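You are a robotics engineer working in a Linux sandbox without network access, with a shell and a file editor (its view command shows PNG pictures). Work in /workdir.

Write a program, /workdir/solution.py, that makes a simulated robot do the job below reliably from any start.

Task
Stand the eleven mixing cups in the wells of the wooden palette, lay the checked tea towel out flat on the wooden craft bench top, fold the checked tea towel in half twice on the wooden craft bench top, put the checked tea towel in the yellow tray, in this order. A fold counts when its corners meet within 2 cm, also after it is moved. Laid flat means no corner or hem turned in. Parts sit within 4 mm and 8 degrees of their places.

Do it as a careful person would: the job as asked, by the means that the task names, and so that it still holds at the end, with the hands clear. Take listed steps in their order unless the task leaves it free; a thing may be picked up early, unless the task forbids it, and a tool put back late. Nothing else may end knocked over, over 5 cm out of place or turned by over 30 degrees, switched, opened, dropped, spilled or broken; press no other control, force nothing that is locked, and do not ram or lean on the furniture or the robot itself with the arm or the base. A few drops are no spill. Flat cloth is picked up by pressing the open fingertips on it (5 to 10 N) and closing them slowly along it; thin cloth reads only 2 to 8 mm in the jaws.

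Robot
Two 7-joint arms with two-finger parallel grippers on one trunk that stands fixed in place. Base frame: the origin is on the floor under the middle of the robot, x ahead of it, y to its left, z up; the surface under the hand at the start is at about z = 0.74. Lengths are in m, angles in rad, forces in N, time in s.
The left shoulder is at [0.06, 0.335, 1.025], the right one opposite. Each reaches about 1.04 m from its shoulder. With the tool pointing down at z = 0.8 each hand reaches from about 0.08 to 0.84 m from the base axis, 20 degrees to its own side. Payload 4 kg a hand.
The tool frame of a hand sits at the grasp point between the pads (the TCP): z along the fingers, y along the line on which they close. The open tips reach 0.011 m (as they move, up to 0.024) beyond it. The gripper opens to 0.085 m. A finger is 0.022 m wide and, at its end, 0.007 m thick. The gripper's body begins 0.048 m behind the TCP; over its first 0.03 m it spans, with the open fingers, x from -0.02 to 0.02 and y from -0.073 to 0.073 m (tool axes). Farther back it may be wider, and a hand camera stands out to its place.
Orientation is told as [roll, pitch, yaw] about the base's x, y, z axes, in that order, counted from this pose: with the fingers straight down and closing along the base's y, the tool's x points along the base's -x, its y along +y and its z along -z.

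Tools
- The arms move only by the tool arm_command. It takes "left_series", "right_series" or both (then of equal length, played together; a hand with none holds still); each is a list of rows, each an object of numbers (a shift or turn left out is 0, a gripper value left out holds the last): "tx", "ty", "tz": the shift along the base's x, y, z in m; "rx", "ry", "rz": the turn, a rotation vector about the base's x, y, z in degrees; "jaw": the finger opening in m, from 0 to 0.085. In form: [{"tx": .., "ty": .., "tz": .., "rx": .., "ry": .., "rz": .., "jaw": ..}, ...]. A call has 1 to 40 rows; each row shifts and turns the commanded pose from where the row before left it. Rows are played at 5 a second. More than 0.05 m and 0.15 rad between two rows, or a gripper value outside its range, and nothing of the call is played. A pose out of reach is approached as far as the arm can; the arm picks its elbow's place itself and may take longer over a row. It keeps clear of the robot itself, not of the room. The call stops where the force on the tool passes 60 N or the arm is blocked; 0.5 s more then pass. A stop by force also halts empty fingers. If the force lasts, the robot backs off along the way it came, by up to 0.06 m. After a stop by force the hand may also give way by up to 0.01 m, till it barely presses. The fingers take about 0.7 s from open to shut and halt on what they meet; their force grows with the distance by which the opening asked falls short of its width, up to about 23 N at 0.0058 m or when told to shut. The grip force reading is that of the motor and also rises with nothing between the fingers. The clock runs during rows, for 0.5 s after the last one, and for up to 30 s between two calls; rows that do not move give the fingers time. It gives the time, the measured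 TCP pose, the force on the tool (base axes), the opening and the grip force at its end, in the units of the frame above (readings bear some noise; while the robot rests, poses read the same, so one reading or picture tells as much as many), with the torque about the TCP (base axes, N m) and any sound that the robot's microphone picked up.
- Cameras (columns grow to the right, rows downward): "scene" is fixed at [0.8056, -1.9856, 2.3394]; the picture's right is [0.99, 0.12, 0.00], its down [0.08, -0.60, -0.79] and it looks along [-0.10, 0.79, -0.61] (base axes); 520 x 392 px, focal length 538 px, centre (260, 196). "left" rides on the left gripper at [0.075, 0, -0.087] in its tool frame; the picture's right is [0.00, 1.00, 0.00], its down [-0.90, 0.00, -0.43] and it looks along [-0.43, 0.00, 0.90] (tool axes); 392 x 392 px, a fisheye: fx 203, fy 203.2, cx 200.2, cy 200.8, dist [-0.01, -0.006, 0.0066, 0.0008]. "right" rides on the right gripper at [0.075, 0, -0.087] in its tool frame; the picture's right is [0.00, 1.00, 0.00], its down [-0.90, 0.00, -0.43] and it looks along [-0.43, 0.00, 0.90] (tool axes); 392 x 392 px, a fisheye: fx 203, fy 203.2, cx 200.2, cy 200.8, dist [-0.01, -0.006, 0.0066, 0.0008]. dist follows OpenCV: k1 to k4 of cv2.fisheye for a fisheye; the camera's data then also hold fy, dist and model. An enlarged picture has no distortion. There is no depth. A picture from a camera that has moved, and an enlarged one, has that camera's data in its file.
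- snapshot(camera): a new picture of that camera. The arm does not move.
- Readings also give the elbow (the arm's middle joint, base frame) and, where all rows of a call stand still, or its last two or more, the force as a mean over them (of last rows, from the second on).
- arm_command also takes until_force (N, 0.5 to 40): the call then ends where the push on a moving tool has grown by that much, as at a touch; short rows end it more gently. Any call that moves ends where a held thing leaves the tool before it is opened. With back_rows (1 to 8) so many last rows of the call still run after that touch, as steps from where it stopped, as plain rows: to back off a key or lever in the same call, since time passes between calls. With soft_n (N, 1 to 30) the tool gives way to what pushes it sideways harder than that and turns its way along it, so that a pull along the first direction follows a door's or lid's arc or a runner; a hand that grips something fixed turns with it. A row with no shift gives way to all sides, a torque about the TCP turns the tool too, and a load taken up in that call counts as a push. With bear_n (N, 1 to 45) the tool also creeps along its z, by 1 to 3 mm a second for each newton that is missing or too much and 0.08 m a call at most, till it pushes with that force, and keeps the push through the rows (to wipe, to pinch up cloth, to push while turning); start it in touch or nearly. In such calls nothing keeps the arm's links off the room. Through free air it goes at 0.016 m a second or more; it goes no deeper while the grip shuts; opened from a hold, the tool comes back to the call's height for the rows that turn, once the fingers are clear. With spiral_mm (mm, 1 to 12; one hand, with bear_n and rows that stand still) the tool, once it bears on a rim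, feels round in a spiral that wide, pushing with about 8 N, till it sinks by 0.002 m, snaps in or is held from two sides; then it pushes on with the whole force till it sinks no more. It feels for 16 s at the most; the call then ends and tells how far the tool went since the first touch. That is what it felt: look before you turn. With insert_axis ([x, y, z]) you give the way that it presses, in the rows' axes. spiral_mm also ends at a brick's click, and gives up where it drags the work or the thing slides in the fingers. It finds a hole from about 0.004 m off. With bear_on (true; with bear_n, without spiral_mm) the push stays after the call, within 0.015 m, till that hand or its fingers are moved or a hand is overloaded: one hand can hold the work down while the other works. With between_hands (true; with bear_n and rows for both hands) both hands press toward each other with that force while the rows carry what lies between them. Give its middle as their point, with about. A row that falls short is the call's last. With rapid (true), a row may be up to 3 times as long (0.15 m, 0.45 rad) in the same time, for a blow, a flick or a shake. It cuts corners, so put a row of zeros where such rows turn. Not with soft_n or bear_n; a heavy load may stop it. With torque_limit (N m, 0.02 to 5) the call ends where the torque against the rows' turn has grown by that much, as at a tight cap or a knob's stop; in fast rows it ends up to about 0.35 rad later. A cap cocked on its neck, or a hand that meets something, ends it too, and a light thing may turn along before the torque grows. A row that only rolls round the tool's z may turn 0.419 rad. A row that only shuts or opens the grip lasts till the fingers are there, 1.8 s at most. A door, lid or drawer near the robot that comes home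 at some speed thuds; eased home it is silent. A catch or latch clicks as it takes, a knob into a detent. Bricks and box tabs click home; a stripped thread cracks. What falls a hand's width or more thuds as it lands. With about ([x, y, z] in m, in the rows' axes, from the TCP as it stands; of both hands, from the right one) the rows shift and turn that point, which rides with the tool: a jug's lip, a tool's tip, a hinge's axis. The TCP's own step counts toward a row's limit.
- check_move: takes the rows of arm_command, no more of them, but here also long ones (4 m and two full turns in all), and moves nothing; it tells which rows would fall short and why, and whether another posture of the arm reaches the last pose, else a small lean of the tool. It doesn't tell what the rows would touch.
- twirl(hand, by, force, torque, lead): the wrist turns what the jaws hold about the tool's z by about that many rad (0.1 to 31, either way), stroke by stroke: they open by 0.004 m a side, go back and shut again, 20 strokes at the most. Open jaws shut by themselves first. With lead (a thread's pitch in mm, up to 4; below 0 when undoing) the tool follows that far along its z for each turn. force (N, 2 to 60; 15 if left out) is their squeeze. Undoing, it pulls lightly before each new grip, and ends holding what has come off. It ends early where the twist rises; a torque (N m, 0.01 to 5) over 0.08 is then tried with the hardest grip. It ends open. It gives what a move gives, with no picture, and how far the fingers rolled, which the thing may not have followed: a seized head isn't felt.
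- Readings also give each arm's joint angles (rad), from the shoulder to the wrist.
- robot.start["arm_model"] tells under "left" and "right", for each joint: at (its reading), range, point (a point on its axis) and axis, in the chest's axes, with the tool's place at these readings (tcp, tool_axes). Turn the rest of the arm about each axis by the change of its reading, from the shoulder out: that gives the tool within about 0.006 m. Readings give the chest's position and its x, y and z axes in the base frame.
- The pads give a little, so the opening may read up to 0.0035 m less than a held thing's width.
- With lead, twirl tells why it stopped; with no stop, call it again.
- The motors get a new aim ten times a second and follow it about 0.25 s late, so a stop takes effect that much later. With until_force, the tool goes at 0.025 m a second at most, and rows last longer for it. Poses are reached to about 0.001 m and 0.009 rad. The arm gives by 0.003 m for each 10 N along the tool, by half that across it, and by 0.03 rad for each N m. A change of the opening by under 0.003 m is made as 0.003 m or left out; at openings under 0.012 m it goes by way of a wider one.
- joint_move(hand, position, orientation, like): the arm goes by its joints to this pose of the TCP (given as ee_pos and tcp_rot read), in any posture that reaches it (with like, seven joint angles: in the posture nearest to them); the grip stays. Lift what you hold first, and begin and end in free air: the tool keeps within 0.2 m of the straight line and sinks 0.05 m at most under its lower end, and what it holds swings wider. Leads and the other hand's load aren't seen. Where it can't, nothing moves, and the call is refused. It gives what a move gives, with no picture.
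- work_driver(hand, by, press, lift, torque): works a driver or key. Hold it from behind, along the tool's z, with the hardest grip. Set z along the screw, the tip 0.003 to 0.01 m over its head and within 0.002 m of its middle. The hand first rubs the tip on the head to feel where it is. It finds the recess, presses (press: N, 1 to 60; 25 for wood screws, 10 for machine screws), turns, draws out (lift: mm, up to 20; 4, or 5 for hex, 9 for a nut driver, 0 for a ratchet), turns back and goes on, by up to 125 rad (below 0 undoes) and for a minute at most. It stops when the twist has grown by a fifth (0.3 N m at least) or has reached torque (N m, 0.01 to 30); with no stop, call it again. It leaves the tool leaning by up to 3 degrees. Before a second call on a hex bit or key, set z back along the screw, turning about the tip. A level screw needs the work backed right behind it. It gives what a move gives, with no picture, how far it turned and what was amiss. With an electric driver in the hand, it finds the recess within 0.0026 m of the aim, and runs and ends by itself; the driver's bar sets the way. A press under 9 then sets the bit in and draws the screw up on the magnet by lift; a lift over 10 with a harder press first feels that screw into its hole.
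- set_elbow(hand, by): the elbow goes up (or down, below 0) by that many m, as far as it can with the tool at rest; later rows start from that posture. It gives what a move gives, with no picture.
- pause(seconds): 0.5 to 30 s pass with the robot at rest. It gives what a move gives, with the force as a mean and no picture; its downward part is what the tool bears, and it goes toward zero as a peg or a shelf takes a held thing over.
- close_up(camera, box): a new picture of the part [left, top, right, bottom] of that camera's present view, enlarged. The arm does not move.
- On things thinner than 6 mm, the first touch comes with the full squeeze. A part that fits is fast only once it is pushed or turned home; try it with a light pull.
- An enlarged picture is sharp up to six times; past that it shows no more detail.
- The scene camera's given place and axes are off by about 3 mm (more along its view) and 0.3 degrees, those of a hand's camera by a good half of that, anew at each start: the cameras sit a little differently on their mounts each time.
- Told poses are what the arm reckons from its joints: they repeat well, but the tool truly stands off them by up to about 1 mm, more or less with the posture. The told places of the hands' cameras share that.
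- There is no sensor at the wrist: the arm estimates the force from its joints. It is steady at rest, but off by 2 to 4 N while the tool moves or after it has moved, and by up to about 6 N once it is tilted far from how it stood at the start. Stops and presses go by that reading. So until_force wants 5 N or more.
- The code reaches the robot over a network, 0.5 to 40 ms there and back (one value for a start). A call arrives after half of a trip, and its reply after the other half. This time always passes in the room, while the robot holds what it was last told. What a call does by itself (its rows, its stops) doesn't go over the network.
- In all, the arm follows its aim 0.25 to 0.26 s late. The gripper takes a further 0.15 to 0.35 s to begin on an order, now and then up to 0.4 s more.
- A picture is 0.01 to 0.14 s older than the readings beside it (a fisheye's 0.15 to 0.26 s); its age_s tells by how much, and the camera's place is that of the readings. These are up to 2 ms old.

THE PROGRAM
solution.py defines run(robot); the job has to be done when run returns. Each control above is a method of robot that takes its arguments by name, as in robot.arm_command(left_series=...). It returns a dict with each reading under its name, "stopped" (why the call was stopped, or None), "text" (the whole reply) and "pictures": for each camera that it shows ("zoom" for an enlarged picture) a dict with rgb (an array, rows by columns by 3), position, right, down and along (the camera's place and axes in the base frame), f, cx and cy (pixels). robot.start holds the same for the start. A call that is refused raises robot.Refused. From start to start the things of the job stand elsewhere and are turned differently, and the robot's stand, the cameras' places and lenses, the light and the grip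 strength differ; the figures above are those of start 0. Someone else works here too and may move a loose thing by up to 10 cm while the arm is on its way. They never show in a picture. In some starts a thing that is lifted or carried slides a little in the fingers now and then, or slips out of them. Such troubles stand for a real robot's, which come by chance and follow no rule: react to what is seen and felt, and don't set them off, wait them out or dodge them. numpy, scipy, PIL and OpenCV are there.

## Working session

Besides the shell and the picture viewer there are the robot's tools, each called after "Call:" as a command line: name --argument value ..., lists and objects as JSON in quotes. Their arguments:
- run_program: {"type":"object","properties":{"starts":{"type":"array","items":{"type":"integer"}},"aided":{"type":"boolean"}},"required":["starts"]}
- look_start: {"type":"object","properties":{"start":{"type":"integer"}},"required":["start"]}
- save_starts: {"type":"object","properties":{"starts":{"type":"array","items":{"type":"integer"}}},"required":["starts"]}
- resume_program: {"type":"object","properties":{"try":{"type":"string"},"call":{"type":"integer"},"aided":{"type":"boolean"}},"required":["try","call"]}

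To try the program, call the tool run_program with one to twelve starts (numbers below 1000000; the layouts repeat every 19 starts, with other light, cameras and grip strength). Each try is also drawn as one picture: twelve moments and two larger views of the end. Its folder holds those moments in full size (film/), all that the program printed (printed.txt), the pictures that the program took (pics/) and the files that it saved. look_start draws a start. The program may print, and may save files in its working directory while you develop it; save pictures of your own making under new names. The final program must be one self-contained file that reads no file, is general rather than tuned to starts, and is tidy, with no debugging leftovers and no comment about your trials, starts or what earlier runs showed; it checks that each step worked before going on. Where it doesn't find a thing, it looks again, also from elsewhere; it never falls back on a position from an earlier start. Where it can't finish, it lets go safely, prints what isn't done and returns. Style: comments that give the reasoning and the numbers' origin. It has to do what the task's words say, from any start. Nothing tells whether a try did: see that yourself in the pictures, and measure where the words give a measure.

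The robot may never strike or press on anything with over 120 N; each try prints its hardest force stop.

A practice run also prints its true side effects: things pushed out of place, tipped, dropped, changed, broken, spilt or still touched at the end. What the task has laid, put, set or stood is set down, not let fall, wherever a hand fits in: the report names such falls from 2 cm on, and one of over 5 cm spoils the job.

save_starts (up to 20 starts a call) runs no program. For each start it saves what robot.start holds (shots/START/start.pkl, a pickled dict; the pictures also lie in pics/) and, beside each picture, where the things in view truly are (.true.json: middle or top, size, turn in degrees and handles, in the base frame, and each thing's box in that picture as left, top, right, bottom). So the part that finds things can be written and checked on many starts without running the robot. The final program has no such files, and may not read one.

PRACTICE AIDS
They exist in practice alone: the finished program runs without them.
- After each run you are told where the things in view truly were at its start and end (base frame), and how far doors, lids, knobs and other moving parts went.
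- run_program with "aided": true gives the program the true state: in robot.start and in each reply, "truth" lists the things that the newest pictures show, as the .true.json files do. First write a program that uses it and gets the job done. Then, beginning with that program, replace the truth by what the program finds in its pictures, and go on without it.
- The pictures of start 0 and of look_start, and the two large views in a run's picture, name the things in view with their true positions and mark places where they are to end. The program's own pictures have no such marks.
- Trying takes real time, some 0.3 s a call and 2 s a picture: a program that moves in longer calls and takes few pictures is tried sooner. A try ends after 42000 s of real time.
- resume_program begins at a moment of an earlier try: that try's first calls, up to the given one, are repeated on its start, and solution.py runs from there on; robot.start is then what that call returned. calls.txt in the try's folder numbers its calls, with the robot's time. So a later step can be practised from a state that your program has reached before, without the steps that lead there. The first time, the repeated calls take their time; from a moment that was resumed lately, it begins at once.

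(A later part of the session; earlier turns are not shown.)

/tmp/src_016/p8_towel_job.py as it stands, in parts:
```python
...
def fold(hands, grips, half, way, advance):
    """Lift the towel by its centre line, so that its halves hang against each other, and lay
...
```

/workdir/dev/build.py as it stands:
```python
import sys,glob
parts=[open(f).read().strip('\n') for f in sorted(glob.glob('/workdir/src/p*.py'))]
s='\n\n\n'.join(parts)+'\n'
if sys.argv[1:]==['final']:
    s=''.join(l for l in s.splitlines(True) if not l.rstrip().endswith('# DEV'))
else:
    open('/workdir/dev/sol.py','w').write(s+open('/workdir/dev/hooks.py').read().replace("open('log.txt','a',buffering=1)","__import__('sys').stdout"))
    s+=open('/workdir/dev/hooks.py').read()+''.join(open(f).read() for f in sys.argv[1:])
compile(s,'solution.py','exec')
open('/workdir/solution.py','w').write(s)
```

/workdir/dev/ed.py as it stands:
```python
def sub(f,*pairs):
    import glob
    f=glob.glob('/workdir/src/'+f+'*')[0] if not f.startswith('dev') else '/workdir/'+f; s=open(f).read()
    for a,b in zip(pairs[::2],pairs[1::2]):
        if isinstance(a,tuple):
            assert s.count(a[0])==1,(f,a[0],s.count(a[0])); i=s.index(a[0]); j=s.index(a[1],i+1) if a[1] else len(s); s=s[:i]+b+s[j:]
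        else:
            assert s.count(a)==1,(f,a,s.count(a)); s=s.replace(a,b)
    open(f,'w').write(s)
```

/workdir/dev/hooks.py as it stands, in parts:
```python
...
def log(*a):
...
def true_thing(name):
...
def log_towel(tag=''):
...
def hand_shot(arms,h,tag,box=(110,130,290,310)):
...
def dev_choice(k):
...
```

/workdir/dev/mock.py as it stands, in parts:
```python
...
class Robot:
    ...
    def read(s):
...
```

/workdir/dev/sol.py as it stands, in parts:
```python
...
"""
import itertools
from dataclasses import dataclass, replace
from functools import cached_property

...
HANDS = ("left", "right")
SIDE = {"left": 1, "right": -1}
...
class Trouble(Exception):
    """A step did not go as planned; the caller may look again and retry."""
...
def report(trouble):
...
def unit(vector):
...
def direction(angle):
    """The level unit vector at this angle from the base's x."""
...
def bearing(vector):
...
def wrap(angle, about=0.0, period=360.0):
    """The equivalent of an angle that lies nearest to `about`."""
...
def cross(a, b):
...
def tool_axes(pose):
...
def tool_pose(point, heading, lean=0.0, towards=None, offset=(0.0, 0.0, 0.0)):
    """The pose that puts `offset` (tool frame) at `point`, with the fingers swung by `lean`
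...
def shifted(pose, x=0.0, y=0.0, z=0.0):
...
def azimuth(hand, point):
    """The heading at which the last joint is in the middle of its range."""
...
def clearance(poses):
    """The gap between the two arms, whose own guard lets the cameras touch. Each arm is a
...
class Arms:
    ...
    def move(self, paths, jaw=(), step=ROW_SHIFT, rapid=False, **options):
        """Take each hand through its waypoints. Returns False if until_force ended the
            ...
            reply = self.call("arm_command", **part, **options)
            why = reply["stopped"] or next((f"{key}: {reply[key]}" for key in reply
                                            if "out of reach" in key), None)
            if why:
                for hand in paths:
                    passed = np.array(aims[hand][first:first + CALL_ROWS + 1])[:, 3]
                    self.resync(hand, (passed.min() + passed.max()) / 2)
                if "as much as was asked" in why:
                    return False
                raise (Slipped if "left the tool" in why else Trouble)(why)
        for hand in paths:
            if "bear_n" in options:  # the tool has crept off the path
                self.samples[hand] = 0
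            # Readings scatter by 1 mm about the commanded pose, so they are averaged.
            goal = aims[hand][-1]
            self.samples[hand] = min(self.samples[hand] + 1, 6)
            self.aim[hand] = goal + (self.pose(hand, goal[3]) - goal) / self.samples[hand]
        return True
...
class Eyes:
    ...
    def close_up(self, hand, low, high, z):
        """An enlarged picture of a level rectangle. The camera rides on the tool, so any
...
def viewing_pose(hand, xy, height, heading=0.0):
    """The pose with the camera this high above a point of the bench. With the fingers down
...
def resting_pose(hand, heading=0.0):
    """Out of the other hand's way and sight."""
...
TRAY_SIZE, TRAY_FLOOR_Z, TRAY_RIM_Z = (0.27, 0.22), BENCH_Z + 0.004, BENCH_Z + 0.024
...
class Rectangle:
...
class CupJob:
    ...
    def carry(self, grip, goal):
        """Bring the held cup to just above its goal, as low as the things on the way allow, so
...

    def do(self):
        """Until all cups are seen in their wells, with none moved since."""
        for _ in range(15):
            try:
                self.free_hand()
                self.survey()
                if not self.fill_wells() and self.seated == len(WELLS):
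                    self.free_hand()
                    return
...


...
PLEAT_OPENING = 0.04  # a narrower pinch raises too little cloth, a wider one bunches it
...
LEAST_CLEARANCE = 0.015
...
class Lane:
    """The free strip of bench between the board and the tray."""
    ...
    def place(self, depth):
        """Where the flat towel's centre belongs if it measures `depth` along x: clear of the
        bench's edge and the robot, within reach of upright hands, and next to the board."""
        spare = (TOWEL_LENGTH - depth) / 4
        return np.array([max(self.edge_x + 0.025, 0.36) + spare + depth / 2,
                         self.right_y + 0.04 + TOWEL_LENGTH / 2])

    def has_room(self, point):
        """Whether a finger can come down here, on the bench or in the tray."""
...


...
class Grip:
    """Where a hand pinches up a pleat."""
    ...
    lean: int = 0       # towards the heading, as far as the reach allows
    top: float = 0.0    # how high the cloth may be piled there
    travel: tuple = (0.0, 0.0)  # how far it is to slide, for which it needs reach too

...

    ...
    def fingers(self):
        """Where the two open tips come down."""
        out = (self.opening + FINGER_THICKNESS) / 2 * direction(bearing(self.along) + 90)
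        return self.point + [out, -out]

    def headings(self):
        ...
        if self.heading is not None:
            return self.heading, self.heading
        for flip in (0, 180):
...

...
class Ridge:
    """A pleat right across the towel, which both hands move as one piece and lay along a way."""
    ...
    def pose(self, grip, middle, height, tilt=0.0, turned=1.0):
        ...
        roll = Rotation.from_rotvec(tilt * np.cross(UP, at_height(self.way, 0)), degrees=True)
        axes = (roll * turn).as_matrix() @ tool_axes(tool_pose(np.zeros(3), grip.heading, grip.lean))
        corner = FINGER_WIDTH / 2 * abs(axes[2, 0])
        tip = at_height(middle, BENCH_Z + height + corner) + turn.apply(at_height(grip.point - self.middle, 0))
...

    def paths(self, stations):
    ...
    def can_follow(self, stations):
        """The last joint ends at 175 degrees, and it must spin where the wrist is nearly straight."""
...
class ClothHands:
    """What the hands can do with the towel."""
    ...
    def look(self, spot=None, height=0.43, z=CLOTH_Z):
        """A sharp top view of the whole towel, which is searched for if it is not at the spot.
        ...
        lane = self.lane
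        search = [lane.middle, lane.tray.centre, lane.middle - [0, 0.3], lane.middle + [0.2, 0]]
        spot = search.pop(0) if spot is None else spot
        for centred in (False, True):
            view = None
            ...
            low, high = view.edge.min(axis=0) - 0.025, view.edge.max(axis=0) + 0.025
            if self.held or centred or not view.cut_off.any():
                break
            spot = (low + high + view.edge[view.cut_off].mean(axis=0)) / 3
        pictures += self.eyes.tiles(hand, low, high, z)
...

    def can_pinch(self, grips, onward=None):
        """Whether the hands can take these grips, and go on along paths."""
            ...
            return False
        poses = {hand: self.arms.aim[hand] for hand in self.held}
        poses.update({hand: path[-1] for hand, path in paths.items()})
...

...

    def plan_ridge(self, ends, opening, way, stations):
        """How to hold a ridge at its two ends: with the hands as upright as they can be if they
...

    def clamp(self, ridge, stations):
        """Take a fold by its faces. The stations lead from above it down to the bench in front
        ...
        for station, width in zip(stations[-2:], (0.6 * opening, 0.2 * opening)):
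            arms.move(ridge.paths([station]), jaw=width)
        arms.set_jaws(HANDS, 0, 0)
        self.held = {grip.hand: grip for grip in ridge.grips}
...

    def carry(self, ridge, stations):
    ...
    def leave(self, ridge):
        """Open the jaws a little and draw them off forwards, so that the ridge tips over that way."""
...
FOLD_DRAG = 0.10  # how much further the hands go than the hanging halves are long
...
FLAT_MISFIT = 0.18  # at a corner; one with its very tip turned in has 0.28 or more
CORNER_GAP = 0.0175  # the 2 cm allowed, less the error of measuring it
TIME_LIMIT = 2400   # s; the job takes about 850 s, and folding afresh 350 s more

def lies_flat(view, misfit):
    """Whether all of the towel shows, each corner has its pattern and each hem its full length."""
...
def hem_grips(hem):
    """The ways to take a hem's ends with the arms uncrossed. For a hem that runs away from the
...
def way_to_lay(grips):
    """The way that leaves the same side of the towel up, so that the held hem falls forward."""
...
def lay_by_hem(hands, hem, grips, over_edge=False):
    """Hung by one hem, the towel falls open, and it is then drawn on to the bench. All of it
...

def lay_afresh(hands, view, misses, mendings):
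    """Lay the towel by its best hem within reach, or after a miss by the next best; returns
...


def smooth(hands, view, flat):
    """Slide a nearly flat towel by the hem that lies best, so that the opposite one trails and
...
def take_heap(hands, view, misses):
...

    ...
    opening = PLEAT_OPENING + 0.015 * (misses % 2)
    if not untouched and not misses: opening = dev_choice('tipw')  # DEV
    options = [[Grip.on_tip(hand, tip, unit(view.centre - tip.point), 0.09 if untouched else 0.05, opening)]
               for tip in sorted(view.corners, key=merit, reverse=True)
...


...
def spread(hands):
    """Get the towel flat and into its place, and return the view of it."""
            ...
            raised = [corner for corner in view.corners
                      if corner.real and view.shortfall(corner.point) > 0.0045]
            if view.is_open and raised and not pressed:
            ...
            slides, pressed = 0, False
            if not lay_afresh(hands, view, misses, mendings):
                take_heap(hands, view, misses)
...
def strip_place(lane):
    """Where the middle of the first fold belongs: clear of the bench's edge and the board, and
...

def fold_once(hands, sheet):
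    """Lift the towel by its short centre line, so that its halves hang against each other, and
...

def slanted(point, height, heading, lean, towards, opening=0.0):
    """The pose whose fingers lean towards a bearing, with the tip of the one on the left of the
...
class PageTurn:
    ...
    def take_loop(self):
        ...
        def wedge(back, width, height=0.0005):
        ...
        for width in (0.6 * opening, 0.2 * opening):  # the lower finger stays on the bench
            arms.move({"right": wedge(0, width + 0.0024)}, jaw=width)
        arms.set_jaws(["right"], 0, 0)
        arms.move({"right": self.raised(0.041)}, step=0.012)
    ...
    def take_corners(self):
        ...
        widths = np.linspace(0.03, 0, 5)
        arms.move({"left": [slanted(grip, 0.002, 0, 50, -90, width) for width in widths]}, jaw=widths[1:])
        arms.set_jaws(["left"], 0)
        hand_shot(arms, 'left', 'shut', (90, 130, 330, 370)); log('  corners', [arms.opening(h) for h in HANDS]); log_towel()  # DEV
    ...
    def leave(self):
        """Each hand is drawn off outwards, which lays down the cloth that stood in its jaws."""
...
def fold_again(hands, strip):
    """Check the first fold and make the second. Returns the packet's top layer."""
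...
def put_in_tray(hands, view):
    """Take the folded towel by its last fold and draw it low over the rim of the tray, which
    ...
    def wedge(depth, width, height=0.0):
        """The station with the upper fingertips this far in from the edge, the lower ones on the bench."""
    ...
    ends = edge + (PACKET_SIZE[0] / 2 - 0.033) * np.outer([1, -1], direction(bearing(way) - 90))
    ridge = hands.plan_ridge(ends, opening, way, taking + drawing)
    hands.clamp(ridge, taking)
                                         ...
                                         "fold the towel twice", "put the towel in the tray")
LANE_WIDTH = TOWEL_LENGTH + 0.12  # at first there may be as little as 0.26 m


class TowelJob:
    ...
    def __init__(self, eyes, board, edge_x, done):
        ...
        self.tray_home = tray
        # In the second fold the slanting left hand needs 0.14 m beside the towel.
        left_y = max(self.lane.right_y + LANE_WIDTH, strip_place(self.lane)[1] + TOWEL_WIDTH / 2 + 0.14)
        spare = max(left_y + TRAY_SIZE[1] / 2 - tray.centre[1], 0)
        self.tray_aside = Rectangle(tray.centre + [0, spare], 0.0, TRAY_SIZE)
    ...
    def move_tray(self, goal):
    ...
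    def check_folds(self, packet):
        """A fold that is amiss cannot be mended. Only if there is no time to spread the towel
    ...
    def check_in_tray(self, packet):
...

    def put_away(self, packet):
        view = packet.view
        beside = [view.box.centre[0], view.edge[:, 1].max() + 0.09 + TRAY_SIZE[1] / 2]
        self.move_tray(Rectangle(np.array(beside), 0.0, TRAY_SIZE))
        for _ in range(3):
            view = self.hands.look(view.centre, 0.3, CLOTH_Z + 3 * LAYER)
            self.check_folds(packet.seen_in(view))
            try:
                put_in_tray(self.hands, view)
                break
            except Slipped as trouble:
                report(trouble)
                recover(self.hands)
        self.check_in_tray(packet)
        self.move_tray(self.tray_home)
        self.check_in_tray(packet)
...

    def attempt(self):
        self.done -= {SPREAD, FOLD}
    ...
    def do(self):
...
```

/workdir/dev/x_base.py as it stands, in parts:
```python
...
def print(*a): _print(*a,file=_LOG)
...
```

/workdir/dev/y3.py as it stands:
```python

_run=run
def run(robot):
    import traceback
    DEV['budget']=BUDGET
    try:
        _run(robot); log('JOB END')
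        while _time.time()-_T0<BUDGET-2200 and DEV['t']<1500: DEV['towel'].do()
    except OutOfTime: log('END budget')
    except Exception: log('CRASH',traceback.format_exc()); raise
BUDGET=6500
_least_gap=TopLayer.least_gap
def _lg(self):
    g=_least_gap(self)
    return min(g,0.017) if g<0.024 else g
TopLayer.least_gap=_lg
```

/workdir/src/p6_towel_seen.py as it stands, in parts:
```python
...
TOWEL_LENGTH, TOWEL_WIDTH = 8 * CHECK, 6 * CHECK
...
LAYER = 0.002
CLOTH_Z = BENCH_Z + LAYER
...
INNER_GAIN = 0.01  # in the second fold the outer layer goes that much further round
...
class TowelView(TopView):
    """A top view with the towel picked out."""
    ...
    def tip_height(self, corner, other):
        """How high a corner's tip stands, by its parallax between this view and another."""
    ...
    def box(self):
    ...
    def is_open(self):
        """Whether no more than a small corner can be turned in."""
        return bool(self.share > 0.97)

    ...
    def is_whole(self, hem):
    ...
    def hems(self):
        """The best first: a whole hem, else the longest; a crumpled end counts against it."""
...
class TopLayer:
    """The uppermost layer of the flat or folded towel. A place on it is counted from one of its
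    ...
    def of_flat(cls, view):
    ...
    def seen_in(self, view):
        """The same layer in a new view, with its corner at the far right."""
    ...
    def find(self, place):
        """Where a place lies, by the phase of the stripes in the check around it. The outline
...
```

```bash
cd /workdir && python3 - <<'E'
import sys; sys.path.insert(0,'dev')
from ed import sub
sub('p0','import itertools\n','import itertools\nfrom contextlib import suppress\n')
sub('p6','self.share > 0.97','self.share > 0.967')
sub('p7',
('        """Where the flat towel\'s centre belongs','    def has_room'),
'''        """Where the flat towel's centre belongs if it measures `depth` along x: clear of the
        bench's edge, the board and the robot, and where either hand reaches its far hem."""
        spare = (TOWEL_LENGTH - depth) / 4
        return np.array([max(self.edge_x + 0.025, 0.36) + spare + depth / 2,
                         max(self.right_y + 0.04 + TOWEL_LENGTH / 2, -0.01)])

''',
'''    top: float = 0.0    # how high''','''    twist: float = 0.0  # added to the heading while it pinches
    top: float = 0.0    # how high''',
'direction(bearing(self.along) + 90)\n        return self.point + [out','direction(bearing(self.along) + self.twist + 90)\n        return self.point + [out',
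'return self.heading, self.heading','return self.heading + self.twist, self.heading',
('        axes = (roll * turn).as_matrix()','        corner = FINGER'),
'''        heading = grip.heading + grip.twist * (height == 0)
        axes = (roll * turn).as_matrix() @ tool_axes(tool_pose(np.zeros(3), heading, grip.lean))
''',
'search = [lane.middle, lane.tray.centre,','search = [lane.place(TOWEL_LENGTH), lane.tray.centre,',
'for centred in (False, True):','for centrings in (2, 1, 0):',
'if self.held or centred or not','if self.held or not centrings or not',
'spot = (low + high + view.edge[view.cut_off].mean(axis=0)) / 3','spot = 0.85 * (low + high) / 2 + 0.15 * view.edge[view.cut_off].mean(axis=0)',
'''    def can_pinch(self, grips, onward=None):''','''    def tip_heights(self, view):
        """How much higher each outer corner's tip stands than the flattest one. The camera that
        took the view looks at them again, each from right above it."""
        aside = shifted(resting_pose("left", -90), y=0.03, z=0.05)
        heights = []
        for corner in view.outer_corners:
            self.arms.move({"left": aside, "right": viewing_pose("right", corner.point, 0.25, 90)}, rapid=True)
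            low, high = corner.point - 0.11, corner.point + 0.11
            above = TowelView([self.eyes.close_up("right", low, high, CLOTH_Z)], low, high, self.lane.edge_x)
            heights.append(view.tip_height(corner, above))
        dev_tips(view, heights)  # DEV
        return np.subtract(heights, min(heights))

    def can_pinch(self, grips, onward=None):''',
('        poses = {hand: self.arms.aim[hand] for hand in self.held}','            return False\n        for hand, path in (onward'),
'''        poses = {hand: resting_pose(hand, -90 * SIDE[hand]) for hand in HANDS}
        poses.update({hand: self.arms.aim[hand] for hand in self.held})
        poses.update({hand: path[-1] for hand, path in paths.items()})
        if clearance(poses) < LEAST_CLEARANCE:
''',
('    def plan_ridge(','    def clamp('),
'''    def plan_ridge(self, orders, opening, way, stations, twist=0.0):
        """How to hold a ridge at its two ends, which may go to the left and right hand in any of
        the given orders: with the hands as upright as they can be if they are to take it through
        the stations without touching each other. Returns None if there is no way."""
        for leans in sorted(itertools.product(range(0, 40, 10), repeat=2), key=np.linalg.norm):
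            for ends, flips in itertools.product(orders, itertools.product((1, -1), repeat=2)):
                grips = []
                for hand, point, lean, flip in zip(HANDS, ends, leans, flips):
                    along = flip * unit(np.mean(ends, axis=0) - point)
                    heading = wrap(bearing(along), azimuth(hand, point))
                    grips.append(Grip(hand, point, along, np.zeros(2), opening,
                                      heading=heading, lean=flip * lean, twist=twist))
                ridge = Ridge(grips, way)
                if ridge.can_follow([(ridge.middle, 0, 0, 0), *stations]) \\
                        and self.can_pinch(grips, ridge.paths(stations)):
                    log('  ridge', [(g.hand, g.point, round(g.heading), g.lean) for g in grips])  # DEV
                    return ridge
        return None

''',
'''            arms.move(ridge.paths([station]), jaw=width)
''','''            with suppress(Slipped):  # a loop that gives way in the jaws may be told as lost
                arms.move(ridge.paths([station]), jaw=width)
''',
)
sub('p8',
'CORNER_GAP = 0.0175  # the 2 cm allowed, less the error of measuring it\n',
'''TALL_TIP = 0.005  # by parallax, which shows two thirds of a tip's height
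CORNER_GAP = 0.019  # the 2 cm allowed, less what the measure falls short
''',
('def lay_afresh(','def smooth('),
'''def lay_afresh(hands, view, misses=0, side=0):
    """Lay the towel by its best hem within reach, or after a miss by the next best; returns
    whether there is one. To open a corner it goes over the bench's edge, if possible with the
    same side up (1) or the other (-1)."""
    options = [(hem, grips) for hem in view.hems[misses % 3:] for grips in hem_grips(hem)]
    if side:
        options.sort(key=lambda option: (not view.is_whole(option[0]), way_to_lay(option[1]) != side))
    for hem, grips in options:
        if hands.can_pinch(grips):
            lay_by_hem(hands, hem, grips, side and view.is_whole(hem))
            return True
    return False


''',
"    if not untouched and not misses: opening = dev_choice('tipw')  # DEV\n",'',
'''            if not lay_afresh(hands, view, misses, mendings):''','''            # A picture does not tell to which side a tip is turned in, so the sides take turns.
            if not lay_afresh(hands, view, misses, view.is_open * (-1) ** mendings):''',
'> 0.0045]','> 0.0047]',
('def fold_once(','def slanted('),
'''def harmless_orders(hands, view, ends):
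    """The orders in which the left and right hand may take the ends of the first fold. A tip
    that stands up gets tucked in if its half goes below, so the tallest is to go on top."""
    heights = hands.tip_heights(view)
    sides = np.sign([cross(corner.point - ends[1], ends[0] - ends[1]) for corner in view.outer_corners])
    below = {order: heights[sides != order].max() for order in (1, -1)}
    log('  below', below)  # DEV
    return [ends[::order] for order in below if below[order] < max(TALL_TIP, below[-order] + 0.001)]


def fold_once(hands, sheet, particular):
    """Lift the towel by its short centre line, so that its halves hang against each other, and
    lay them down together towards the robot. No hem is touched, and the pinched ridge becomes
    the fold. Returns the strip's top layer, or None if the towel must first lie otherwise."""
    ends = np.array([sheet.find((TOWEL_LENGTH / 2, across)) for across in (0.04, TOWEL_WIDTH - 0.04)])
    way, hanging = direction(180), TOWEL_LENGTH / 2 - 0.4 * PLEAT_OPENING
    end = strip_place(hands.lane) - 0.017 * way  # the ridge tips forwards by that much
    start = end - (hanging + FOLD_DRAG) * way
    # It is turned square where both arms have reach to spare.
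    lifting = [(end - 0.12 * way, hanging + 0.035, 0, share) for share in np.linspace(0, 1, 5)]
    lifting.append((start, hanging + 0.035, 10))
    # The way sets out shallow, so that the hems are brushed backwards as they touch and do not buckle.
    laying = [(start + 0.02 * way, hanging + 0.006, 10), (start + 0.08 * way, hanging - 0.025, 10),
              (end - 0.05 * way, 0.03), (end - 0.03 * way, 0.018), (end, 0.018)]
    # Twisted jaws shift the halves along the fold. That makes up for the shear of the weave, and
    # in advance for half of what the inner layer gains in the second fold.
    twist = np.degrees(np.arcsin(np.clip((INNER_GAIN / 2 - 0.9 * sheet.shear) / PLEAT_OPENING, -0.4, 0.4)))
    log('== fold 1', round(sheet.view.box.angle), 'shear', round(1000 * sheet.shear, 1), 'twist', round(twist)); log_towel('flat')  # DEV
    orders = harmless_orders(hands, sheet.view, ends) if particular else [ends, ends[::-1]]
    ridge = hands.plan_ridge(orders, PLEAT_OPENING, way, lifting + laying, twist)
    if not ridge:
        return None
    hands.pinch(ridge.grips)
    hands.carry(ridge, lifting)
    hands.carry(ridge, laying)
    hands.leave(ridge)
    # The far half lies on top. Counted from its other end, a hem's pattern is reversed.
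    senses = [np.sign(direction(bearing(axis) + ridge.turn) @ (-1, 1)) for axis in sheet.axes]
    return replace(sheet, stripes=sheet.stripes * senses, size=sheet.size / (2, 1))


''',
'''            arms.move({"right": wedge(0, width + 0.0024)}, jaw=width)
''','''            with suppress(Slipped):  # a loop that gives way in the jaws may be told as lost
                arms.move({"right": wedge(0, width + 0.0024)}, jaw=width)
''',
'''        arms.move({"left": [slanted(grip, 0.002, 0, 50, -90, width) for width in widths]}, jaw=widths[1:])
''','''        with suppress(Slipped):
            arms.move({"left": [slanted(grip, 0.002, 0, 50, -90, width) for width in widths]}, jaw=widths[1:])
''',
('    ridge = hands.plan_ridge(ends, opening, way, taking + drawing)',None),
'''    ridge = hands.plan_ridge([ends, ends[::-1]], opening, way, taking + drawing)
    if not ridge:
        raise Trouble("the two hands find no room at the folded towel")
    try:
        hands.clamp(ridge, taking)
        hands.carry(ridge, drawing[:3]); hand_shot(hands.arms, 'left', 'over', (70, 100, 330, 360)); drawing = drawing[3:]  # DEV
        hands.carry(ridge, drawing)
    finally:
        hands.leave(ridge)
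''',
)
sub('p9',
'LANE_WIDTH = TOWEL_LENGTH + 0.12  # at first there may be as little as 0.26 m\n','',
('        # In the second fold the slanting','        spare = max('),
'''        # The hands need 0.08 m beside the flat towel; at first the whole lane may be only 0.26 m wide.
        left_y = self.lane.place(TOWEL_WIDTH)[1] + TOWEL_LENGTH / 2 + 0.08
''',
('    def put_away(','        self.check_in_tray(packet)\n        self.move_tray(self.tray_home)'),
'''    def put_away(self, packet):
        view = packet.view
        for _ in range(3):
            beside = [view.box.centre[0], view.edge[:, 1].max() + 0.09 + TRAY_SIZE[1] / 2]
            self.move_tray(Rectangle(np.array(beside), 0.0, TRAY_SIZE))
            view = self.hands.look(view.centre, 0.3, CLOTH_Z + 3 * LAYER)
            self.check_folds(packet.seen_in(view))
            try:
                put_in_tray(self.hands, view)
                break
            except Slipped as trouble:
                report(trouble)
                view = self.hands.look(view.centre, 0.3, CLOTH_Z + 3 * LAYER)
''',
('    def attempt(self):','    def do(self)'),
'''    def spread_and_fold_once(self):
        """If the hands cannot fold the towel well as it lies, it is laid again by its best hem.
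        That is a long one, and then either half can go on top."""
        for particular in (True, True, False):
            self.done.discard(SPREAD)
            view = spread(self.hands)
            log('FLAT')  # DEV
            if lies_flat(view, FLAT_MISFIT + 0.07):
                self.done.add(SPREAD)
            strip = fold_once(self.hands, TopLayer.of_flat(view), particular)
            if strip:
                return strip
            log('== NO PLAN')  # DEV
            lay_afresh(self.hands, view)
        raise Trouble("the two hands find no room on the flat towel")

    def attempt(self):
        self.done.discard(FOLD)
        self.move_tray(self.tray_aside)
        packet = fold_again(self.hands, self.spread_and_fold_once())
        self.check_folds(packet)
        self.put_away(packet)

''')
s=open('dev/hooks.py').read()
s+='''def dev_tips(view,heights):
    t=true_thing('tea towel'); z=None
    if t:
        C=np.array(t['own_corners']); z=[round(1000*C[np.argmin(np.linalg.norm(C[:,:2]-c.point,axis=1)),2]-741) for c in view.outer_corners]
    log('  TIPS',(1000*np.array(heights)).round(1),z)
'''
open('dev/hooks.py','w').write(s)
s=open('dev/y3.py').read(); s=s[:s.index('_least_gap=')]; open('dev/y3.py','w').write(s)
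E
cat > dev/t_f1map.py <<'E'
import sys; sys.path.insert(0,'/workdir/dev'); import numpy as np, sol as so
so.log=lambda *a:None
class Stop(Exception): pass
def plan(cx,cy,ang,edge,order,shear,right=None):
    right=cy-0.235 if right is None else right
    lane=so.Lane(edge,right,so.Rectangle(np.array([0.55,max(cy,0)+0.38]),0.,so.TRAY_SIZE))
    H=so.ClothHands.__new__(so.ClothHands); H.lane=lane; H.held={}
    class A:
        def can_move(s,p): return True
    H.arms=A()
    def pinch(g): raise Stop(g)
    H.pinch=pinch
    class S: pass
    s=S(); s.axes=np.array([so.direction(ang),so.direction(ang+90)]); c=np.array([cx,cy]); s.shear=shear
    s.find=lambda p: c+(np.array(p)-[so.TOWEL_LENGTH/2,so.TOWEL_WIDTH/2])@s.axes
    s.view=S(); s.view.box=so.Rectangle(c,ang,(0.39,0.29))
    so.harmless_orders=lambda h,v,e:[e[::order]]
    try: so.fold_once(H,s,True)
    except Stop as e:
        g=e.args[0]; near=min(g,key=lambda q:q.point[0])
        return '%s%+03d%+03d%s'%(near.hand[0],g[0].lean,g[1].lean,'s' if abs(so.wrap(g[0].heading-g[1].heading))<90 else ' ')
    return '  ----  '
if __name__=='__main__':
  for edge in (0.25,0.35):
    for ang,order in ((90,1),(90,-1),(0,-1)):
      for shear in (-0.012,0.005,0.024):
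        for dx in (-0.02,0.02):
            cx=max(edge+0.025,0.36)+(0.0244+0.146 if ang>45 else 0.195)+dx
            print(edge,'%3d %2d %3d'%(ang,order,shear*1000),'%.3f'%cx,' '.join(plan(cx,cy,ang,edge,order,shear,r) for cy,r in ((-0.035,-0.349),(-0.01,-0.349),(0.015,-0.349),(-0.01,-0.25),(0.015,-0.195),(0.04,-0.195),(0.065,-0.195))))
E
python3 dev/build.py dev/y3.py; cd /tmp; time python3 /workdir/dev/t_f1map.py
```

```text
0.25  90  1 -12 0.510   ----     ----     ----     ----   r+00+00  r+00+00  r+00+00 
0.25  90  1 -12 0.550   ----     ----     ----     ----   r+00+00  r+00+00  r+00+00 
0.25  90  1   5 0.510   ----     ----     ----     ----   r+00+00  r+00+00  r+00+00 
0.25  90  1   5 0.550   ----     ----     ----     ----   r+00+00  r+00+00  r+00+00 
0.25  90  1  24 0.510   ----     ----     ----     ----   r+00+00s r+00+00s r+00+00s
0.25  90  1  24 0.550   ----     ----     ----     ----   r+00+00s r+00+00s r+00+00s
0.25  90 -1 -12 0.510 l+10+00s l+10+00s l+10+00s l+10+00s l+00+00s l+00+00s l+00+00s
0.25  90 -1 -12 0.550 l+10+00s l+10+00s l+10+00s l+10+00s l+00+00s l+00+00s l+00+00s
0.25  90 -1   5 0.510 l+10+00  l+10+00  l+10+00  l+10+00  l+00+00  l+00+00  l+00+00 
0.25  90 -1   5 0.550 l+10+00  l+10+00  l+10+00  l+10+00  l+00+00  l+00+00  l+00+00 
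0.25  90 -1  24 0.510 l+10+00  l+10+00  l+10+00  l+10+00  l+00+00  l+00+00  l+00+00 
0.25  90 -1  24 0.550 l+10+00  l+10+00  l+10+00  l+10+00  l+00+00  l+00+00  l+00+00 
0.25   0 -1 -12 0.535 l+00+00  l+00+00  l+00+00  l+00+00  l+00+00  l+00+00  l+00+00 
0.25   0 -1 -12 0.575 l+00+00  l+00+00  l+00+00  l+00+00  l+00+00  l+00+00  l+00+00 
0.25   0 -1   5 0.535 l+00+00  l+00+00  l+00+00  l+00+00  l+00+00  l+00+00  l+00+00 
0.25   0 -1   5 0.575 l+00+00  l+00+00  l+00+00  l+00+00  l+00+00  l+00+00  l+00+00 
0.25   0 -1  24 0.535 l+00+00  l+00+00  l+00+00  l+00+00  l+00+00  l+00+00  l+00+00 
0.25   0 -1  24 0.575 l+00+00  l+00+00  l+00+00  l+00+00  l+00+00  l+00+00  l+00+00 
0.35  90  1 -12 0.525   ----     ----     ----     ----   r+00+00  r+00+00  r+00+00 
0.35  90  1 -12 0.565   ----     ----     ----     ----   r+00+00  r+00+00  r+00+00 
0.35  90  1   5 0.525   ----     ----     ----     ----   r+00+00  r+00+00  r+00+00 
0.35  90  1   5 0.565   ----     ----     ----     ----   r+00+00  r+00+00  r+00+00s
0.35  90  1  24 0.525   ----     ----     ----     ----   r+00+00s r+00+00s r+00+00s
0.35  90  1  24 0.565   ----     ----     ----     ----   r+00+00s r+00+00s r+00+00s
0.35  90 -1 -12 0.525 l+10+00s l+10+00s l+10+00s l+10+00s l+00+00s l+00+00s l+00+00s
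0.35  90 -1 -12 0.565 l+10+00s l+10+00s l+10+00s l+10+00s l+00+00s l+00+00s   ----  
0.35  90 -1   5 0.525 l+10+00  l+10+00  l+10+00  l+10+00  l+00+00  l+00+00  l+00+00 
0.35  90 -1   5 0.565 l+10+00  l+10+00  l+10+00  l+10+00  l+00+00  l+00+00    ----  
0.35  90 -1  24 0.525 l+10+00  l+10+00  l+10+00  l+10+00  l+00+00  l+00+00  l+00+00 
0.35  90 -1  24 0.565 l+10+00  l+10+00  l+10+00  l+10+00  l+00+00  l+00+00    ----  
0.35   0 -1 -12 0.550 l+00+00  l+00+00  l+00+00  l+00+00  l+00+00  l+00+00  l+00+00 
0.35   0 -1 -12 0.590 l+00+00  l+00+00  l+00+00  l+00+00  l+00+00  l+00+00  l+00+00 
0.35   0 -1   5 0.550 l+00+00  l+00+00  l+00+00  l+00+00  l+00+00  l+00+00  l+00+00 
0.35   0 -1   5 0.590 l+00+00  l+00+00  l+00+00  l+00+00  l+00+00  l+00+00  l+00+00 
0.35   0 -1  24 0.550 l+00+00  l+00+00  l+00+00  l+00+00  l+00+00  l+00+00  l+00+00 
0.35   0 -1  24 0.590 l+00+00  l+00+00  l+00+00  l+00+00  l+00+00  l+00+00  l+00+00 
real	0m5.795s
user	0m5.818s
sys	0m0.082s
```

```bash
cd /workdir && python3 - <<'E'
import sys; sys.path.insert(0,'dev')
from ed import sub
sub('p8',
'''    # It is turned square where both arms have reach to spare.
    lifting = [(end - 0.12 * way, hanging''','''    # It is turned square right before the robot, where both arms have reach to spare.
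    lifting = [((end[0] + 0.12, 0.0), hanging''')
E
python3 dev/build.py dev/y3.py; cd /tmp; time python3 /workdir/dev/t_f1map.py
```

```text
0.25  90  1 -12 0.510 r+00+00  r+00+00  r+00+00  r+00+00  r+00+00  r+00+00  r+00+00 
0.25  90  1 -12 0.550 r+00+00  r+00+00  r+00+00  r+00+00  r+00+00  r+00+00  r+00+00 
0.25  90  1   5 0.510 r+00+00  r+00+00  r+00+00  r+00+00  r+00+00  r+00+00  r+00+00 
0.25  90  1   5 0.550 r+00+00  r+00+00  r+00+00  r+00+00  r+00+00  r+00+00  r+00+00 
0.25  90  1  24 0.510 r+00+00s r+00+00s r+00+00s r+00+00s r+00+00s r+00+00s r+00+00s
0.25  90  1  24 0.550 r+00+00s r+00+00s r+00+00s r+00+00s r+00+00s r+00+00s r+00+00s
0.25  90 -1 -12 0.510 l+00+00s l+00+00s l+00+00s l+00+00s l+00+00s l+00+00s l+00+00s
0.25  90 -1 -12 0.550 l+00+00s l+00+00s l+00+00s l+00+00s l+00+00s l+00+00s l+00+00s
0.25  90 -1   5 0.510 l+00+00  l+00+00  l+00+00  l+00+00  l+00+00  l+00+00  l+00+00 
0.25  90 -1   5 0.550 l+00+00  l+00+00  l+00+00  l+00+00  l+00+00  l+00+00  l+00+00 
0.25  90 -1  24 0.510 l+00+00  l+00+00  l+00+00  l+00+00  l+00+00  l+00+00  l+00+00 
0.25  90 -1  24 0.550 l+00+00  l+00+00  l+00+00  l+00+00  l+00+00  l+00+00  l+00+00 
0.25   0 -1 -12 0.535 l+00+00  l+00+00  l+00+00  l+00+00  l+00+00  l+00+00  l+00+00 
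0.25   0 -1 -12 0.575 l+00+00  l+00+00  l+00+00  l+00+00  l+00+00  l+00+00  l+00+00 
0.25   0 -1   5 0.535 l+00+00  l+00+00  l+00+00  l+00+00  l+00+00  l+00+00  l+00+00 
0.25   0 -1   5 0.575 l+00+00  l+00+00  l+00+00  l+00+00  l+00+00  l+00+00  l+00+00 
0.25   0 -1  24 0.535 l+00+00  l+00+00  l+00+00  l+00+00  l+00+00  l+00+00  l+00+00 
0.25   0 -1  24 0.575 l+00+00  l+00+00  l+00+00  l+00+00  l+00+00  l+00+00  l+00+00 
0.35  90  1 -12 0.525 r+00+00  r+00+00  r+00+00  r+00+00  r+00+00  r+00+00  r+00+00 
0.35  90  1 -12 0.565 r+00+00  r+00+00  r+00+00  r+00+00  r+00+00  r+00+00  r+00+00 
0.35  90  1   5 0.525 r+00+00  r+00+00  r+00+00  r+00+00  r+00+00  r+00+00  r+00+00 
0.35  90  1   5 0.565 r+00+00  r+00+00  r+00+00  r+00+00  r+00+00  r+00+00  r+00+00s
0.35  90  1  24 0.525 r+00+00s r+00+00s r+00+00s r+00+00s r+00+00s r+00+00s r+00+00s
0.35  90  1  24 0.565 r+00+00s r+00+00s r+00+00s r+00+00s r+00+00s r+00+00s r+00+00s
0.35  90 -1 -12 0.525 l+00+00s l+00+00s l+00+00s l+00+00s l+00+00s l+00+00s l+00+00s
0.35  90 -1 -12 0.565 l+00+00s l+00+00s l+00+00s l+00+00s l+00+00s l+00+00s   ----  
0.35  90 -1   5 0.525 l+00+00  l+00+00  l+00+00  l+00+00  l+00+00  l+00+00  l+00+00 
0.35  90 -1   5 0.565 l+00+00  l+00+00  l+00+00  l+00+00  l+00+00  l+00+00    ----  
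0.35  90 -1  24 0.525 l+00+00  l+00+00  l+00+00  l+00+00  l+00+00  l+00+00  l+00+00 
0.35  90 -1  24 0.565 l+00+00  l+00+00  l+00+00  l+00+00  l+00+00  l+00+00    ----  
0.35   0 -1 -12 0.550 l+00+00  l+00+00  l+00+00  l+00+00  l+00+00  l+00+00  l+00+00 
0.35   0 -1 -12 0.590 l+00+00  l+00+00  l+00+00  l+00+00  l+00+00  l+00+00  l+00+00 
0.35   0 -1   5 0.550 l+00+00  l+00+00  l+00+00  l+00+00  l+00+00  l+00+00  l+00+00 
0.35   0 -1   5 0.590 l+00+00  l+00+00  l+00+00  l+00+00  l+00+00  l+00+00  l+00+00 
0.35   0 -1  24 0.550 l+00+00  l+00+00  l+00+00  l+00+00  l+00+00  l+00+00  l+00+00 
0.35   0 -1  24 0.590 l+00+00  l+00+00  l+00+00  l+00+00  l+00+00  l+00+00  l+00+00 
real	0m3.538s
user	0m3.679s
sys	0m0.043s
```

```bash
cd /workdir && python3 - <<'E'
import sys; sys.path.insert(0,'dev')
from ed import sub
sub('p8','TIME_LIMIT = 2400   # s; the job takes about 850 s, and folding afresh 350 s more','TIME_LIMIT = 3000   # s; the job takes about 750 s, and folding afresh 400 s more')
E
cat > dev/e27.py <<'E'
def experiment(job):
    DEV['budget']=900
    job.attempt()
E
python3 dev/build.py dev/y12.py dev/e27.py
```

```text
(no output)
```

Call:
resume_program --try "074_start708" --call 548 --aided true

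```text
start 708: the program ran to its end; ended at 930 s after 141 calls; force stops 0; side effects: towel tray was pushed out of place; picture: runs/080_start708/film.png
truly, at the start (base frame, m): mixing cup middle [0.368, -0.331, 0.764], turned -90.0 degrees; mixing cup middle [0.368, -0.397, 0.764], turned -90.0 degrees; mixing cup middle [0.336, -0.478, 0.764], turned -91.0 degrees; mixing cup middle [0.368, -0.529, 0.764], turned -90.0 degrees; mixing cup middle [0.422, -0.309, 0.764], turned -26.0 degrees; mixing cup middle [0.428, -0.379, 0.764], turned -16.0 degrees; mixing cup middle [0.416, -0.549, 0.764], turned 102.0 degrees; mixing cup middle [0.48, -0.331, 0.764], turned -90.0 degrees; mixing cup middle [0.48, -0.397, 0.764], turned -90.0 degrees; mixing cup middle [0.417, -0.488, 0.764], turned 96.0 degrees; mixing cup middle [0.48, -0.529, 0.764], turned -90.0 degrees; checked tea towel middle [0.54, -0.084, 0.758], its own corners [[0.523, -0.113, 0.741], [0.479, 0.004, 0.741], [0.54, 0.028, 0.741], [0.642, -0.193, 0.741]], 28% lying open; wooden craft bench top top [0.695, -0.105, 0.74], turned -90.0 degrees; towel tray top [0.502, 0.22, 0.744], turned -77.0 degrees; cup board middle [0.51, -0.43, 0.748], turned -90.0 degrees; wooden palette middle [0.6, -0.43, 0.758], turned -90.0 degrees
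truly, at the end (base frame, m): mixing cup middle [0.553, -0.404, 0.769], turned -89.0 degrees; mixing cup middle [0.554, -0.507, 0.769], turned -90.0 degrees; mixing cup middle [0.552, -0.352, 0.769], turned -91.0 degrees; mixing cup middle [0.552, -0.456, 0.769], turned -90.0 degrees; mixing cup middle [0.6, -0.481, 0.769], turned -26.0 degrees; mixing cup middle [0.601, -0.378, 0.769], turned 101.0 degrees; mixing cup middle [0.649, -0.456, 0.769], turned -90.0 degrees; mixing cup middle [0.648, -0.508, 0.769], turned -90.0 degrees; mixing cup middle [0.599, -0.43, 0.769], turned 96.0 degrees; checked tea towel middle [0.472, -0.117, 0.747], its own corners [[0.581, -0.184, 0.741], [0.534, -0.198, 0.741], [0.574, -0.169, 0.746], [0.571, -0.19, 0.742]], 26% lying open; wooden craft bench top top [0.695, -0.105, 0.74], turned -90.0 degrees; towel tray top [0.502, 0.376, 0.744], turned -90.0 degrees; yellow tray middle [0.502, 0.376, 0.752], turned -90.0 degrees; cup board middle [0.51, -0.43, 0.748], turned -90.0 degrees; wooden palette middle [0.6, -0.43, 0.758], turned -90.0 degrees
```

```bash
cd /workdir; cut -c1-260 runs/080_start708/log.txt | tail -50; ls runs/080_start708 | head -50
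```

```text
[74 833s 207r] slid [array([2.8, 1.7, 6.5]), array([3.2, 1.1, 3.7])]
[75 834s 211r]   elbow right [ 0.0376 -0.0747 -0.0122]
[83 838s 218r] look [([0.387, 0.185], 1, 0.1), ([0.676, -0.203], 1, 0.11), ([0.679, 0.193], 0, 0.11), ([0.388, -0.208], 2, 0.13)] hems [8.0, 6.0, 8.0, 8.0, 6.0, 8.0, 6.0, 6.0]
[83 838s 218r]   TRUE  [[0.389, -0.207, 0.741], [0.387, 0.185, 0.741], [0.678, 0.193, 0.743], [0.669, -0.194, 0.759]] 0.97 0.759
[83 838s 218r] sides 0.994 [0.2885 0.292  0.3929 0.3953] [0.13, 0.11, 0.11, 0.1]
[83 838s 218r] FLAT
[83 838s 218r] sides 0.994 [0.2885 0.292  0.3929 0.3953] [0.13, 0.11, 0.11, 0.1]
[83 838s 219r] == fold 1 -90 shear 13.9 twist -11
[83 838s 219r]   TRUE flat [[0.389, -0.207, 0.741], [0.387, 0.185, 0.741], [0.678, 0.193, 0.743], [0.669, -0.194, 0.759]] 0.97 0.759
[95 852s 236r]   TIPS [ 0.3 13.6  1.  -1.3] [0, 18, 2, 0]
[95 852s 236r]   below {1: 0.014843751833627825, -1: 0.0022700224452521156}
[96 852s 237r]   ridge [('left', array([ 0.6427, -0.0063]), 2, 0), ('right', array([ 0.4315, -0.0118]), 2, 0)]
[99 863s 284r] pinched [('left', array([ 0.6427, -0.0063]), 0.002, array([-0.1,  1.5,  9.3]), 0.765), ('right', array([ 0.4315, -0.0118]), 0.002, array([-0.7,  1.2,  9.4]), 0.7654)]
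[100 864s 292r]   lifted [0.002, 0.002]
[101 870s 354r]   tips [array([0.6806, 0.0663, 0.955 ]), array([ 0.6813, -0.1452,  0.954 ])] [0.002, 0.002]
[101 870s 354r]   TRUE carried [[0.716, -0.184, 0.776], [0.69, -0.187, 0.793], [0.692, 0.095, 0.774], [0.708, 0.098, 0.781]] 0.12 0.969
[102 875s 392r]   tips [array([0.4011, 0.0658, 0.7585]), array([ 0.4021, -0.1452,  0.758 ])] [0.002, 0.002]
[102 875s 392r]   TRUE carried [[0.581, -0.188, 0.741], [0.534, -0.199, 0.741], [0.565, 0.097, 0.744], [0.578, 0.097, 0.756]] 0.48 0.773
[111 885s 419r] look [([0.581, 0.101], 1, 0.1), ([0.384, 0.109], 0, 0.13), ([0.581, -0.189], 2, 0.13), ([0.373, -0.176], 1, 0.3)] hems [4.0, 6.0, 6.0, 4.0, 4.0, 6.0]
[111 885s 419r]   TRUE  [[0.581, -0.188, 0.741], [0.534, -0.199, 0.741], [0.566, 0.096, 0.744], [0.579, 0.096, 0.756]] 0.51 0.775
[111 885s 419r] RESULT [18. 48.] share 0.523 body [ 8. -0.] box [15. 11.]
[111 885s 420r]   strip longer -1.1 skew -0.9
[111 885s 420r] == fold 2 [0.382 0.106] [0.581  0.1015] [ 0.378 -0.188] [ 0.58  -0.188]
[117 897s 455r]   loop 0.0023
[121 901s 478r]   in [-0.3  5.6 -2.4] [-0.1 -5.7 -0.1]
[127 907s 526r]   corners [0.0029, 0.0023]
[127 907s 526r]   TRUE  [[0.58, -0.185, 0.741], [0.533, -0.196, 0.741], [0.57, 0.085, 0.763], [0.581, 0.09, 0.768]] 0.49 0.777
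[129 914s 596r]   over [0.0023, 0.0023] [array([0.7, 0.7, 0. ]), array([ 0.5,  0.9, -1.3])]
[129 914s 596r]   TRUE  [[0.58, -0.185, 0.741], [0.533, -0.197, 0.741], [0.565, -0.147, 0.777], [0.576, -0.149, 0.781]] 0.26 0.783
[133 923s 619r]   elbow right [-0.0408  0.0757 -0.0095]
[141 930s 628r] look [([0.366, -0.05], 1, 0.17), ([0.368, -0.167], 1, 0.27), ([0.384, -0.187], 1, 0.27), ([0.569, -0.046], 0, 0.31)] hems [4.2]
[141 930s 628r]   TRUE  [[0.581, -0.184, 0.741], [0.534, -0.198, 0.741], [0.574, -0.169, 0.746], [0.571, -0.19, 0.742]] 0.26 0.773
[141 930s 628r]   layers [[2.0, 2.0], [3.0, -11.0], [5.0, -13.0], [13.0, -17.0], [11.0, -15.0]]
[141 930s 628r] RESULT est 21.9
[141 930s 628r] RESULT [12. 22. 50.] share 0.257 body [-1.  7.] box [ 8. 15.]
[141 930s 628r]   layers [[2.0, 2.0], [3.0, -11.0], [5.0, -13.0], [13.0, -17.0], [11.0, -15.0]]
[141 930s 628r] CRASH Traceback (most recent call last):
  File "solution.py", line 2503, in run
    try: experiment(setup(robot))
         ~~~~~~~~~~^^^^^^^^^^^^^^
  File "solution.py", line 2510, in experiment
    job.attempt()
    ~~~~~~~~~~~^^
  File "solution.py", line 2357, in attempt
    self.check_folds(packet)
    ~~~~~~~~~~~~~~~~^^^^^^^^
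  File "solution.py", line 2309, in check_folds
    raise Trouble("the corners of the folded towel do not meet")
<run_path>.Trouble: the corners of the folded towel do not meet

calls.txt
d001_towel.pkl
d002_towel.pkl
d003_towel.pkl
d004_towel.pkl
d005_towel.pkl
d011_towel.pkl
film
film.png
log.txt
pics
printed.txt
solution.py
v001_towel_40.jpg
v002_towel_53.jpg
v003_towel_69.jpg
v004_towel_83.jpg
v005_towel_111.jpg
v006_lift_118.jpg
v007_in_121.jpg
v008_end_124.jpg
v009_shut_127.jpg
v010_over_129.jpg
v011_towel_141.jpg
```

```bash
cd /workdir && cut -c1-260 runs/080_start708/log.txt | head -32; grep -h "TRUE carried" runs/079_start708/log.txt runs/07[567]_start708/log.txt; python3 - <<'E'
import cv2,numpy as np
d='runs/080_start708/'
ims=[cv2.imread(d+f) for f in ('v004_towel_83.jpg','v005_towel_111.jpg','v011_towel_141.jpg')]
ims=[cv2.resize(i,None,fx=1.5,fy=1.5) for i in ims]
H=max(i.shape[0] for i in ims); cv2.imwrite('view/m.jpg',np.hstack([np.pad(i,((0,H-i.shape[0]),(0,4),(0,0))) for i in ims]))
E
```

```text
[3 752s 5r] cast right [0.0674 0.0916]
[6 758s 10r] cast left [0.0871 0.077 ]
[10 762s 13r] green board Rectangle(centre=array([ 0.51 , -0.426]), angle=0.0, size=(0.342, 0.264))
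[13 764s 15r] green board Rectangle(centre=array([ 0.5108, -0.4268]), angle=0.0, size=(0.3435, 0.2655))
[17 768s 19r] yellow tray Rectangle(centre=array([0.5002, 0.357 ]), angle=0.0, size=(0.2655, 0.216))
[21 771s 22r] yellow tray Rectangle(centre=array([0.4995, 0.357 ]), angle=0.0, size=(0.2655, 0.216))
[24 774s 24r] follow tray [-0.0011 -0.0005 -0.0648]
[33 784s 33r] yellow tray Rectangle(centre=array([0.501 , 0.3767]), angle=0.0, size=(0.26549993896484375, 0.21599993896484376))
[40 788s 39r] look [([0.678, 0.147], 0, 0.08), ([0.673, -0.247], 1, 0.1), ([0.384, 0.135], 1, 0.1), ([0.385, -0.256], 2, 0.15)] hems [8.0, 6.0, 8.0, 8.0, 6.0, 6.0, 6.0, 8.0]
[40 788s 39r]   TRUE  [[0.387, -0.255, 0.741], [0.384, 0.135, 0.741], [0.678, 0.148, 0.741], [0.67, -0.242, 0.753]] 0.96 0.753
[40 788s 39r] sides 0.9804 [0.2887 0.2943 0.3918 0.3944] [0.15, 0.1, 0.08, 0.1]
[41 788s 40r] == smooth 8.0 [0.0039 0.042 ]
[45 795s 54r] slid [array([ 0.4, -1.7,  7.9]), array([-0.4, -2. ,  5.5])]
[53 799s 62r] look [([0.384, 0.149], 1, 0.1), ([0.683, -0.207], 1, 0.11), ([0.673, 0.189], 0, 0.12), ([0.408, -0.229], 2, 0.21)] hems [6.0, 8.0, 8.0, 6.0, 8.0, 6.0]
[53 799s 62r]   TRUE  [[0.406, -0.23, 0.741], [0.384, 0.149, 0.741], [0.672, 0.189, 0.741], [0.678, -0.202, 0.753]] 0.93 0.754
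[54 799s 63r] == by hem 0.32 1 [(0.04, 0.052), (0.04, 0.052)]
[57 806s 89r] pinched [('left', array([0.6444, 0.1523]), 0.0049, array([3.4, 1.5, 8.4]), 0.7654), ('right', array([ 0.6515, -0.1716]), 0.0029, array([1.6, 0.8, 8.5]), 0.7655)]
[58 808s 97r]   lifted [0.0023, 0.0029]
[60 818s 161r]   TRUE laid [[0.479, -0.225, 0.741], [0.466, 0.169, 0.741], [0.703, 0.184, 0.741], [0.706, -0.2, 0.745]] 0.8 0.766
[69 825s 181r] look [([0.465, 0.169], 1, 0.08), ([0.477, -0.227], 2, 0.12), ([0.724, 0.183], 0, 0.3)] hems [8.0, 5.4, 8.0, 5.3]
[69 825s 181r]   TRUE  [[0.479, -0.225, 0.741], [0.466, 0.169, 0.741], [0.726, 0.186, 0.741], [0.741, -0.193, 0.746]] 0.88 0.766
[70 825s 182r] == smooth 8.0 [-0.0811  0.0167]
[74 833s 207r] slid [array([2.8, 1.7, 6.5]), array([3.2, 1.1, 3.7])]
[75 834s 211r]   elbow right [ 0.0376 -0.0747 -0.0122]
[83 838s 218r] look [([0.387, 0.185], 1, 0.1), ([0.676, -0.203], 1, 0.11), ([0.679, 0.193], 0, 0.11), ([0.388, -0.208], 2, 0.13)] hems [8.0, 6.0, 8.0, 8.0, 6.0, 8.0, 6.0, 6.0]
[83 838s 218r]   TRUE  [[0.389, -0.207, 0.741], [0.387, 0.185, 0.741], [0.678, 0.193, 0.743], [0.669, -0.194, 0.759]] 0.97 0.759
[83 838s 218r] sides 0.994 [0.2885 0.292  0.3929 0.3953] [0.13, 0.11, 0.11, 0.1]
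[83 838s 218r] FLAT
[83 838s 218r] sides 0.994 [0.2885 0.292  0.3929 0.3953] [0.13, 0.11, 0.11, 0.1]
[83 838s 219r] == fold 1 -90 shear 13.9 twist -11
[83 838s 219r]   TRUE flat [[0.389, -0.207, 0.741], [0.387, 0.185, 0.741], [0.678, 0.193, 0.743], [0.669, -0.194, 0.759]] 0.97 0.759
[95 852s 236r]   TIPS [ 0.3 13.6  1.  -1.3] [0, 18, 2, 0]
[31 793s 117r]   TRUE carried [[0.674, 0.109, 0.773], [0.677, 0.101, 0.773], [0.704, -0.183, 0.774], [0.67, -0.163, 0.776]] 0.08 0.968
[32 797s 143r]   TRUE carried [[0.573, 0.112, 0.745], [0.582, 0.108, 0.745], [0.582, -0.185, 0.741], [0.56, -0.164, 0.741]] 0.47 0.779
[82 855s 368r]   TRUE carried [[0.694, 0.119, 0.786], [0.701, 0.097, 0.775], [0.696, -0.181, 0.772], [0.673, -0.16, 0.774]] 0.11 0.971
[85 860s 405r]   TRUE carried [[0.557, 0.12, 0.746], [0.578, 0.109, 0.741], [0.583, -0.186, 0.741], [0.564, -0.158, 0.741]] 0.49 0.774
```

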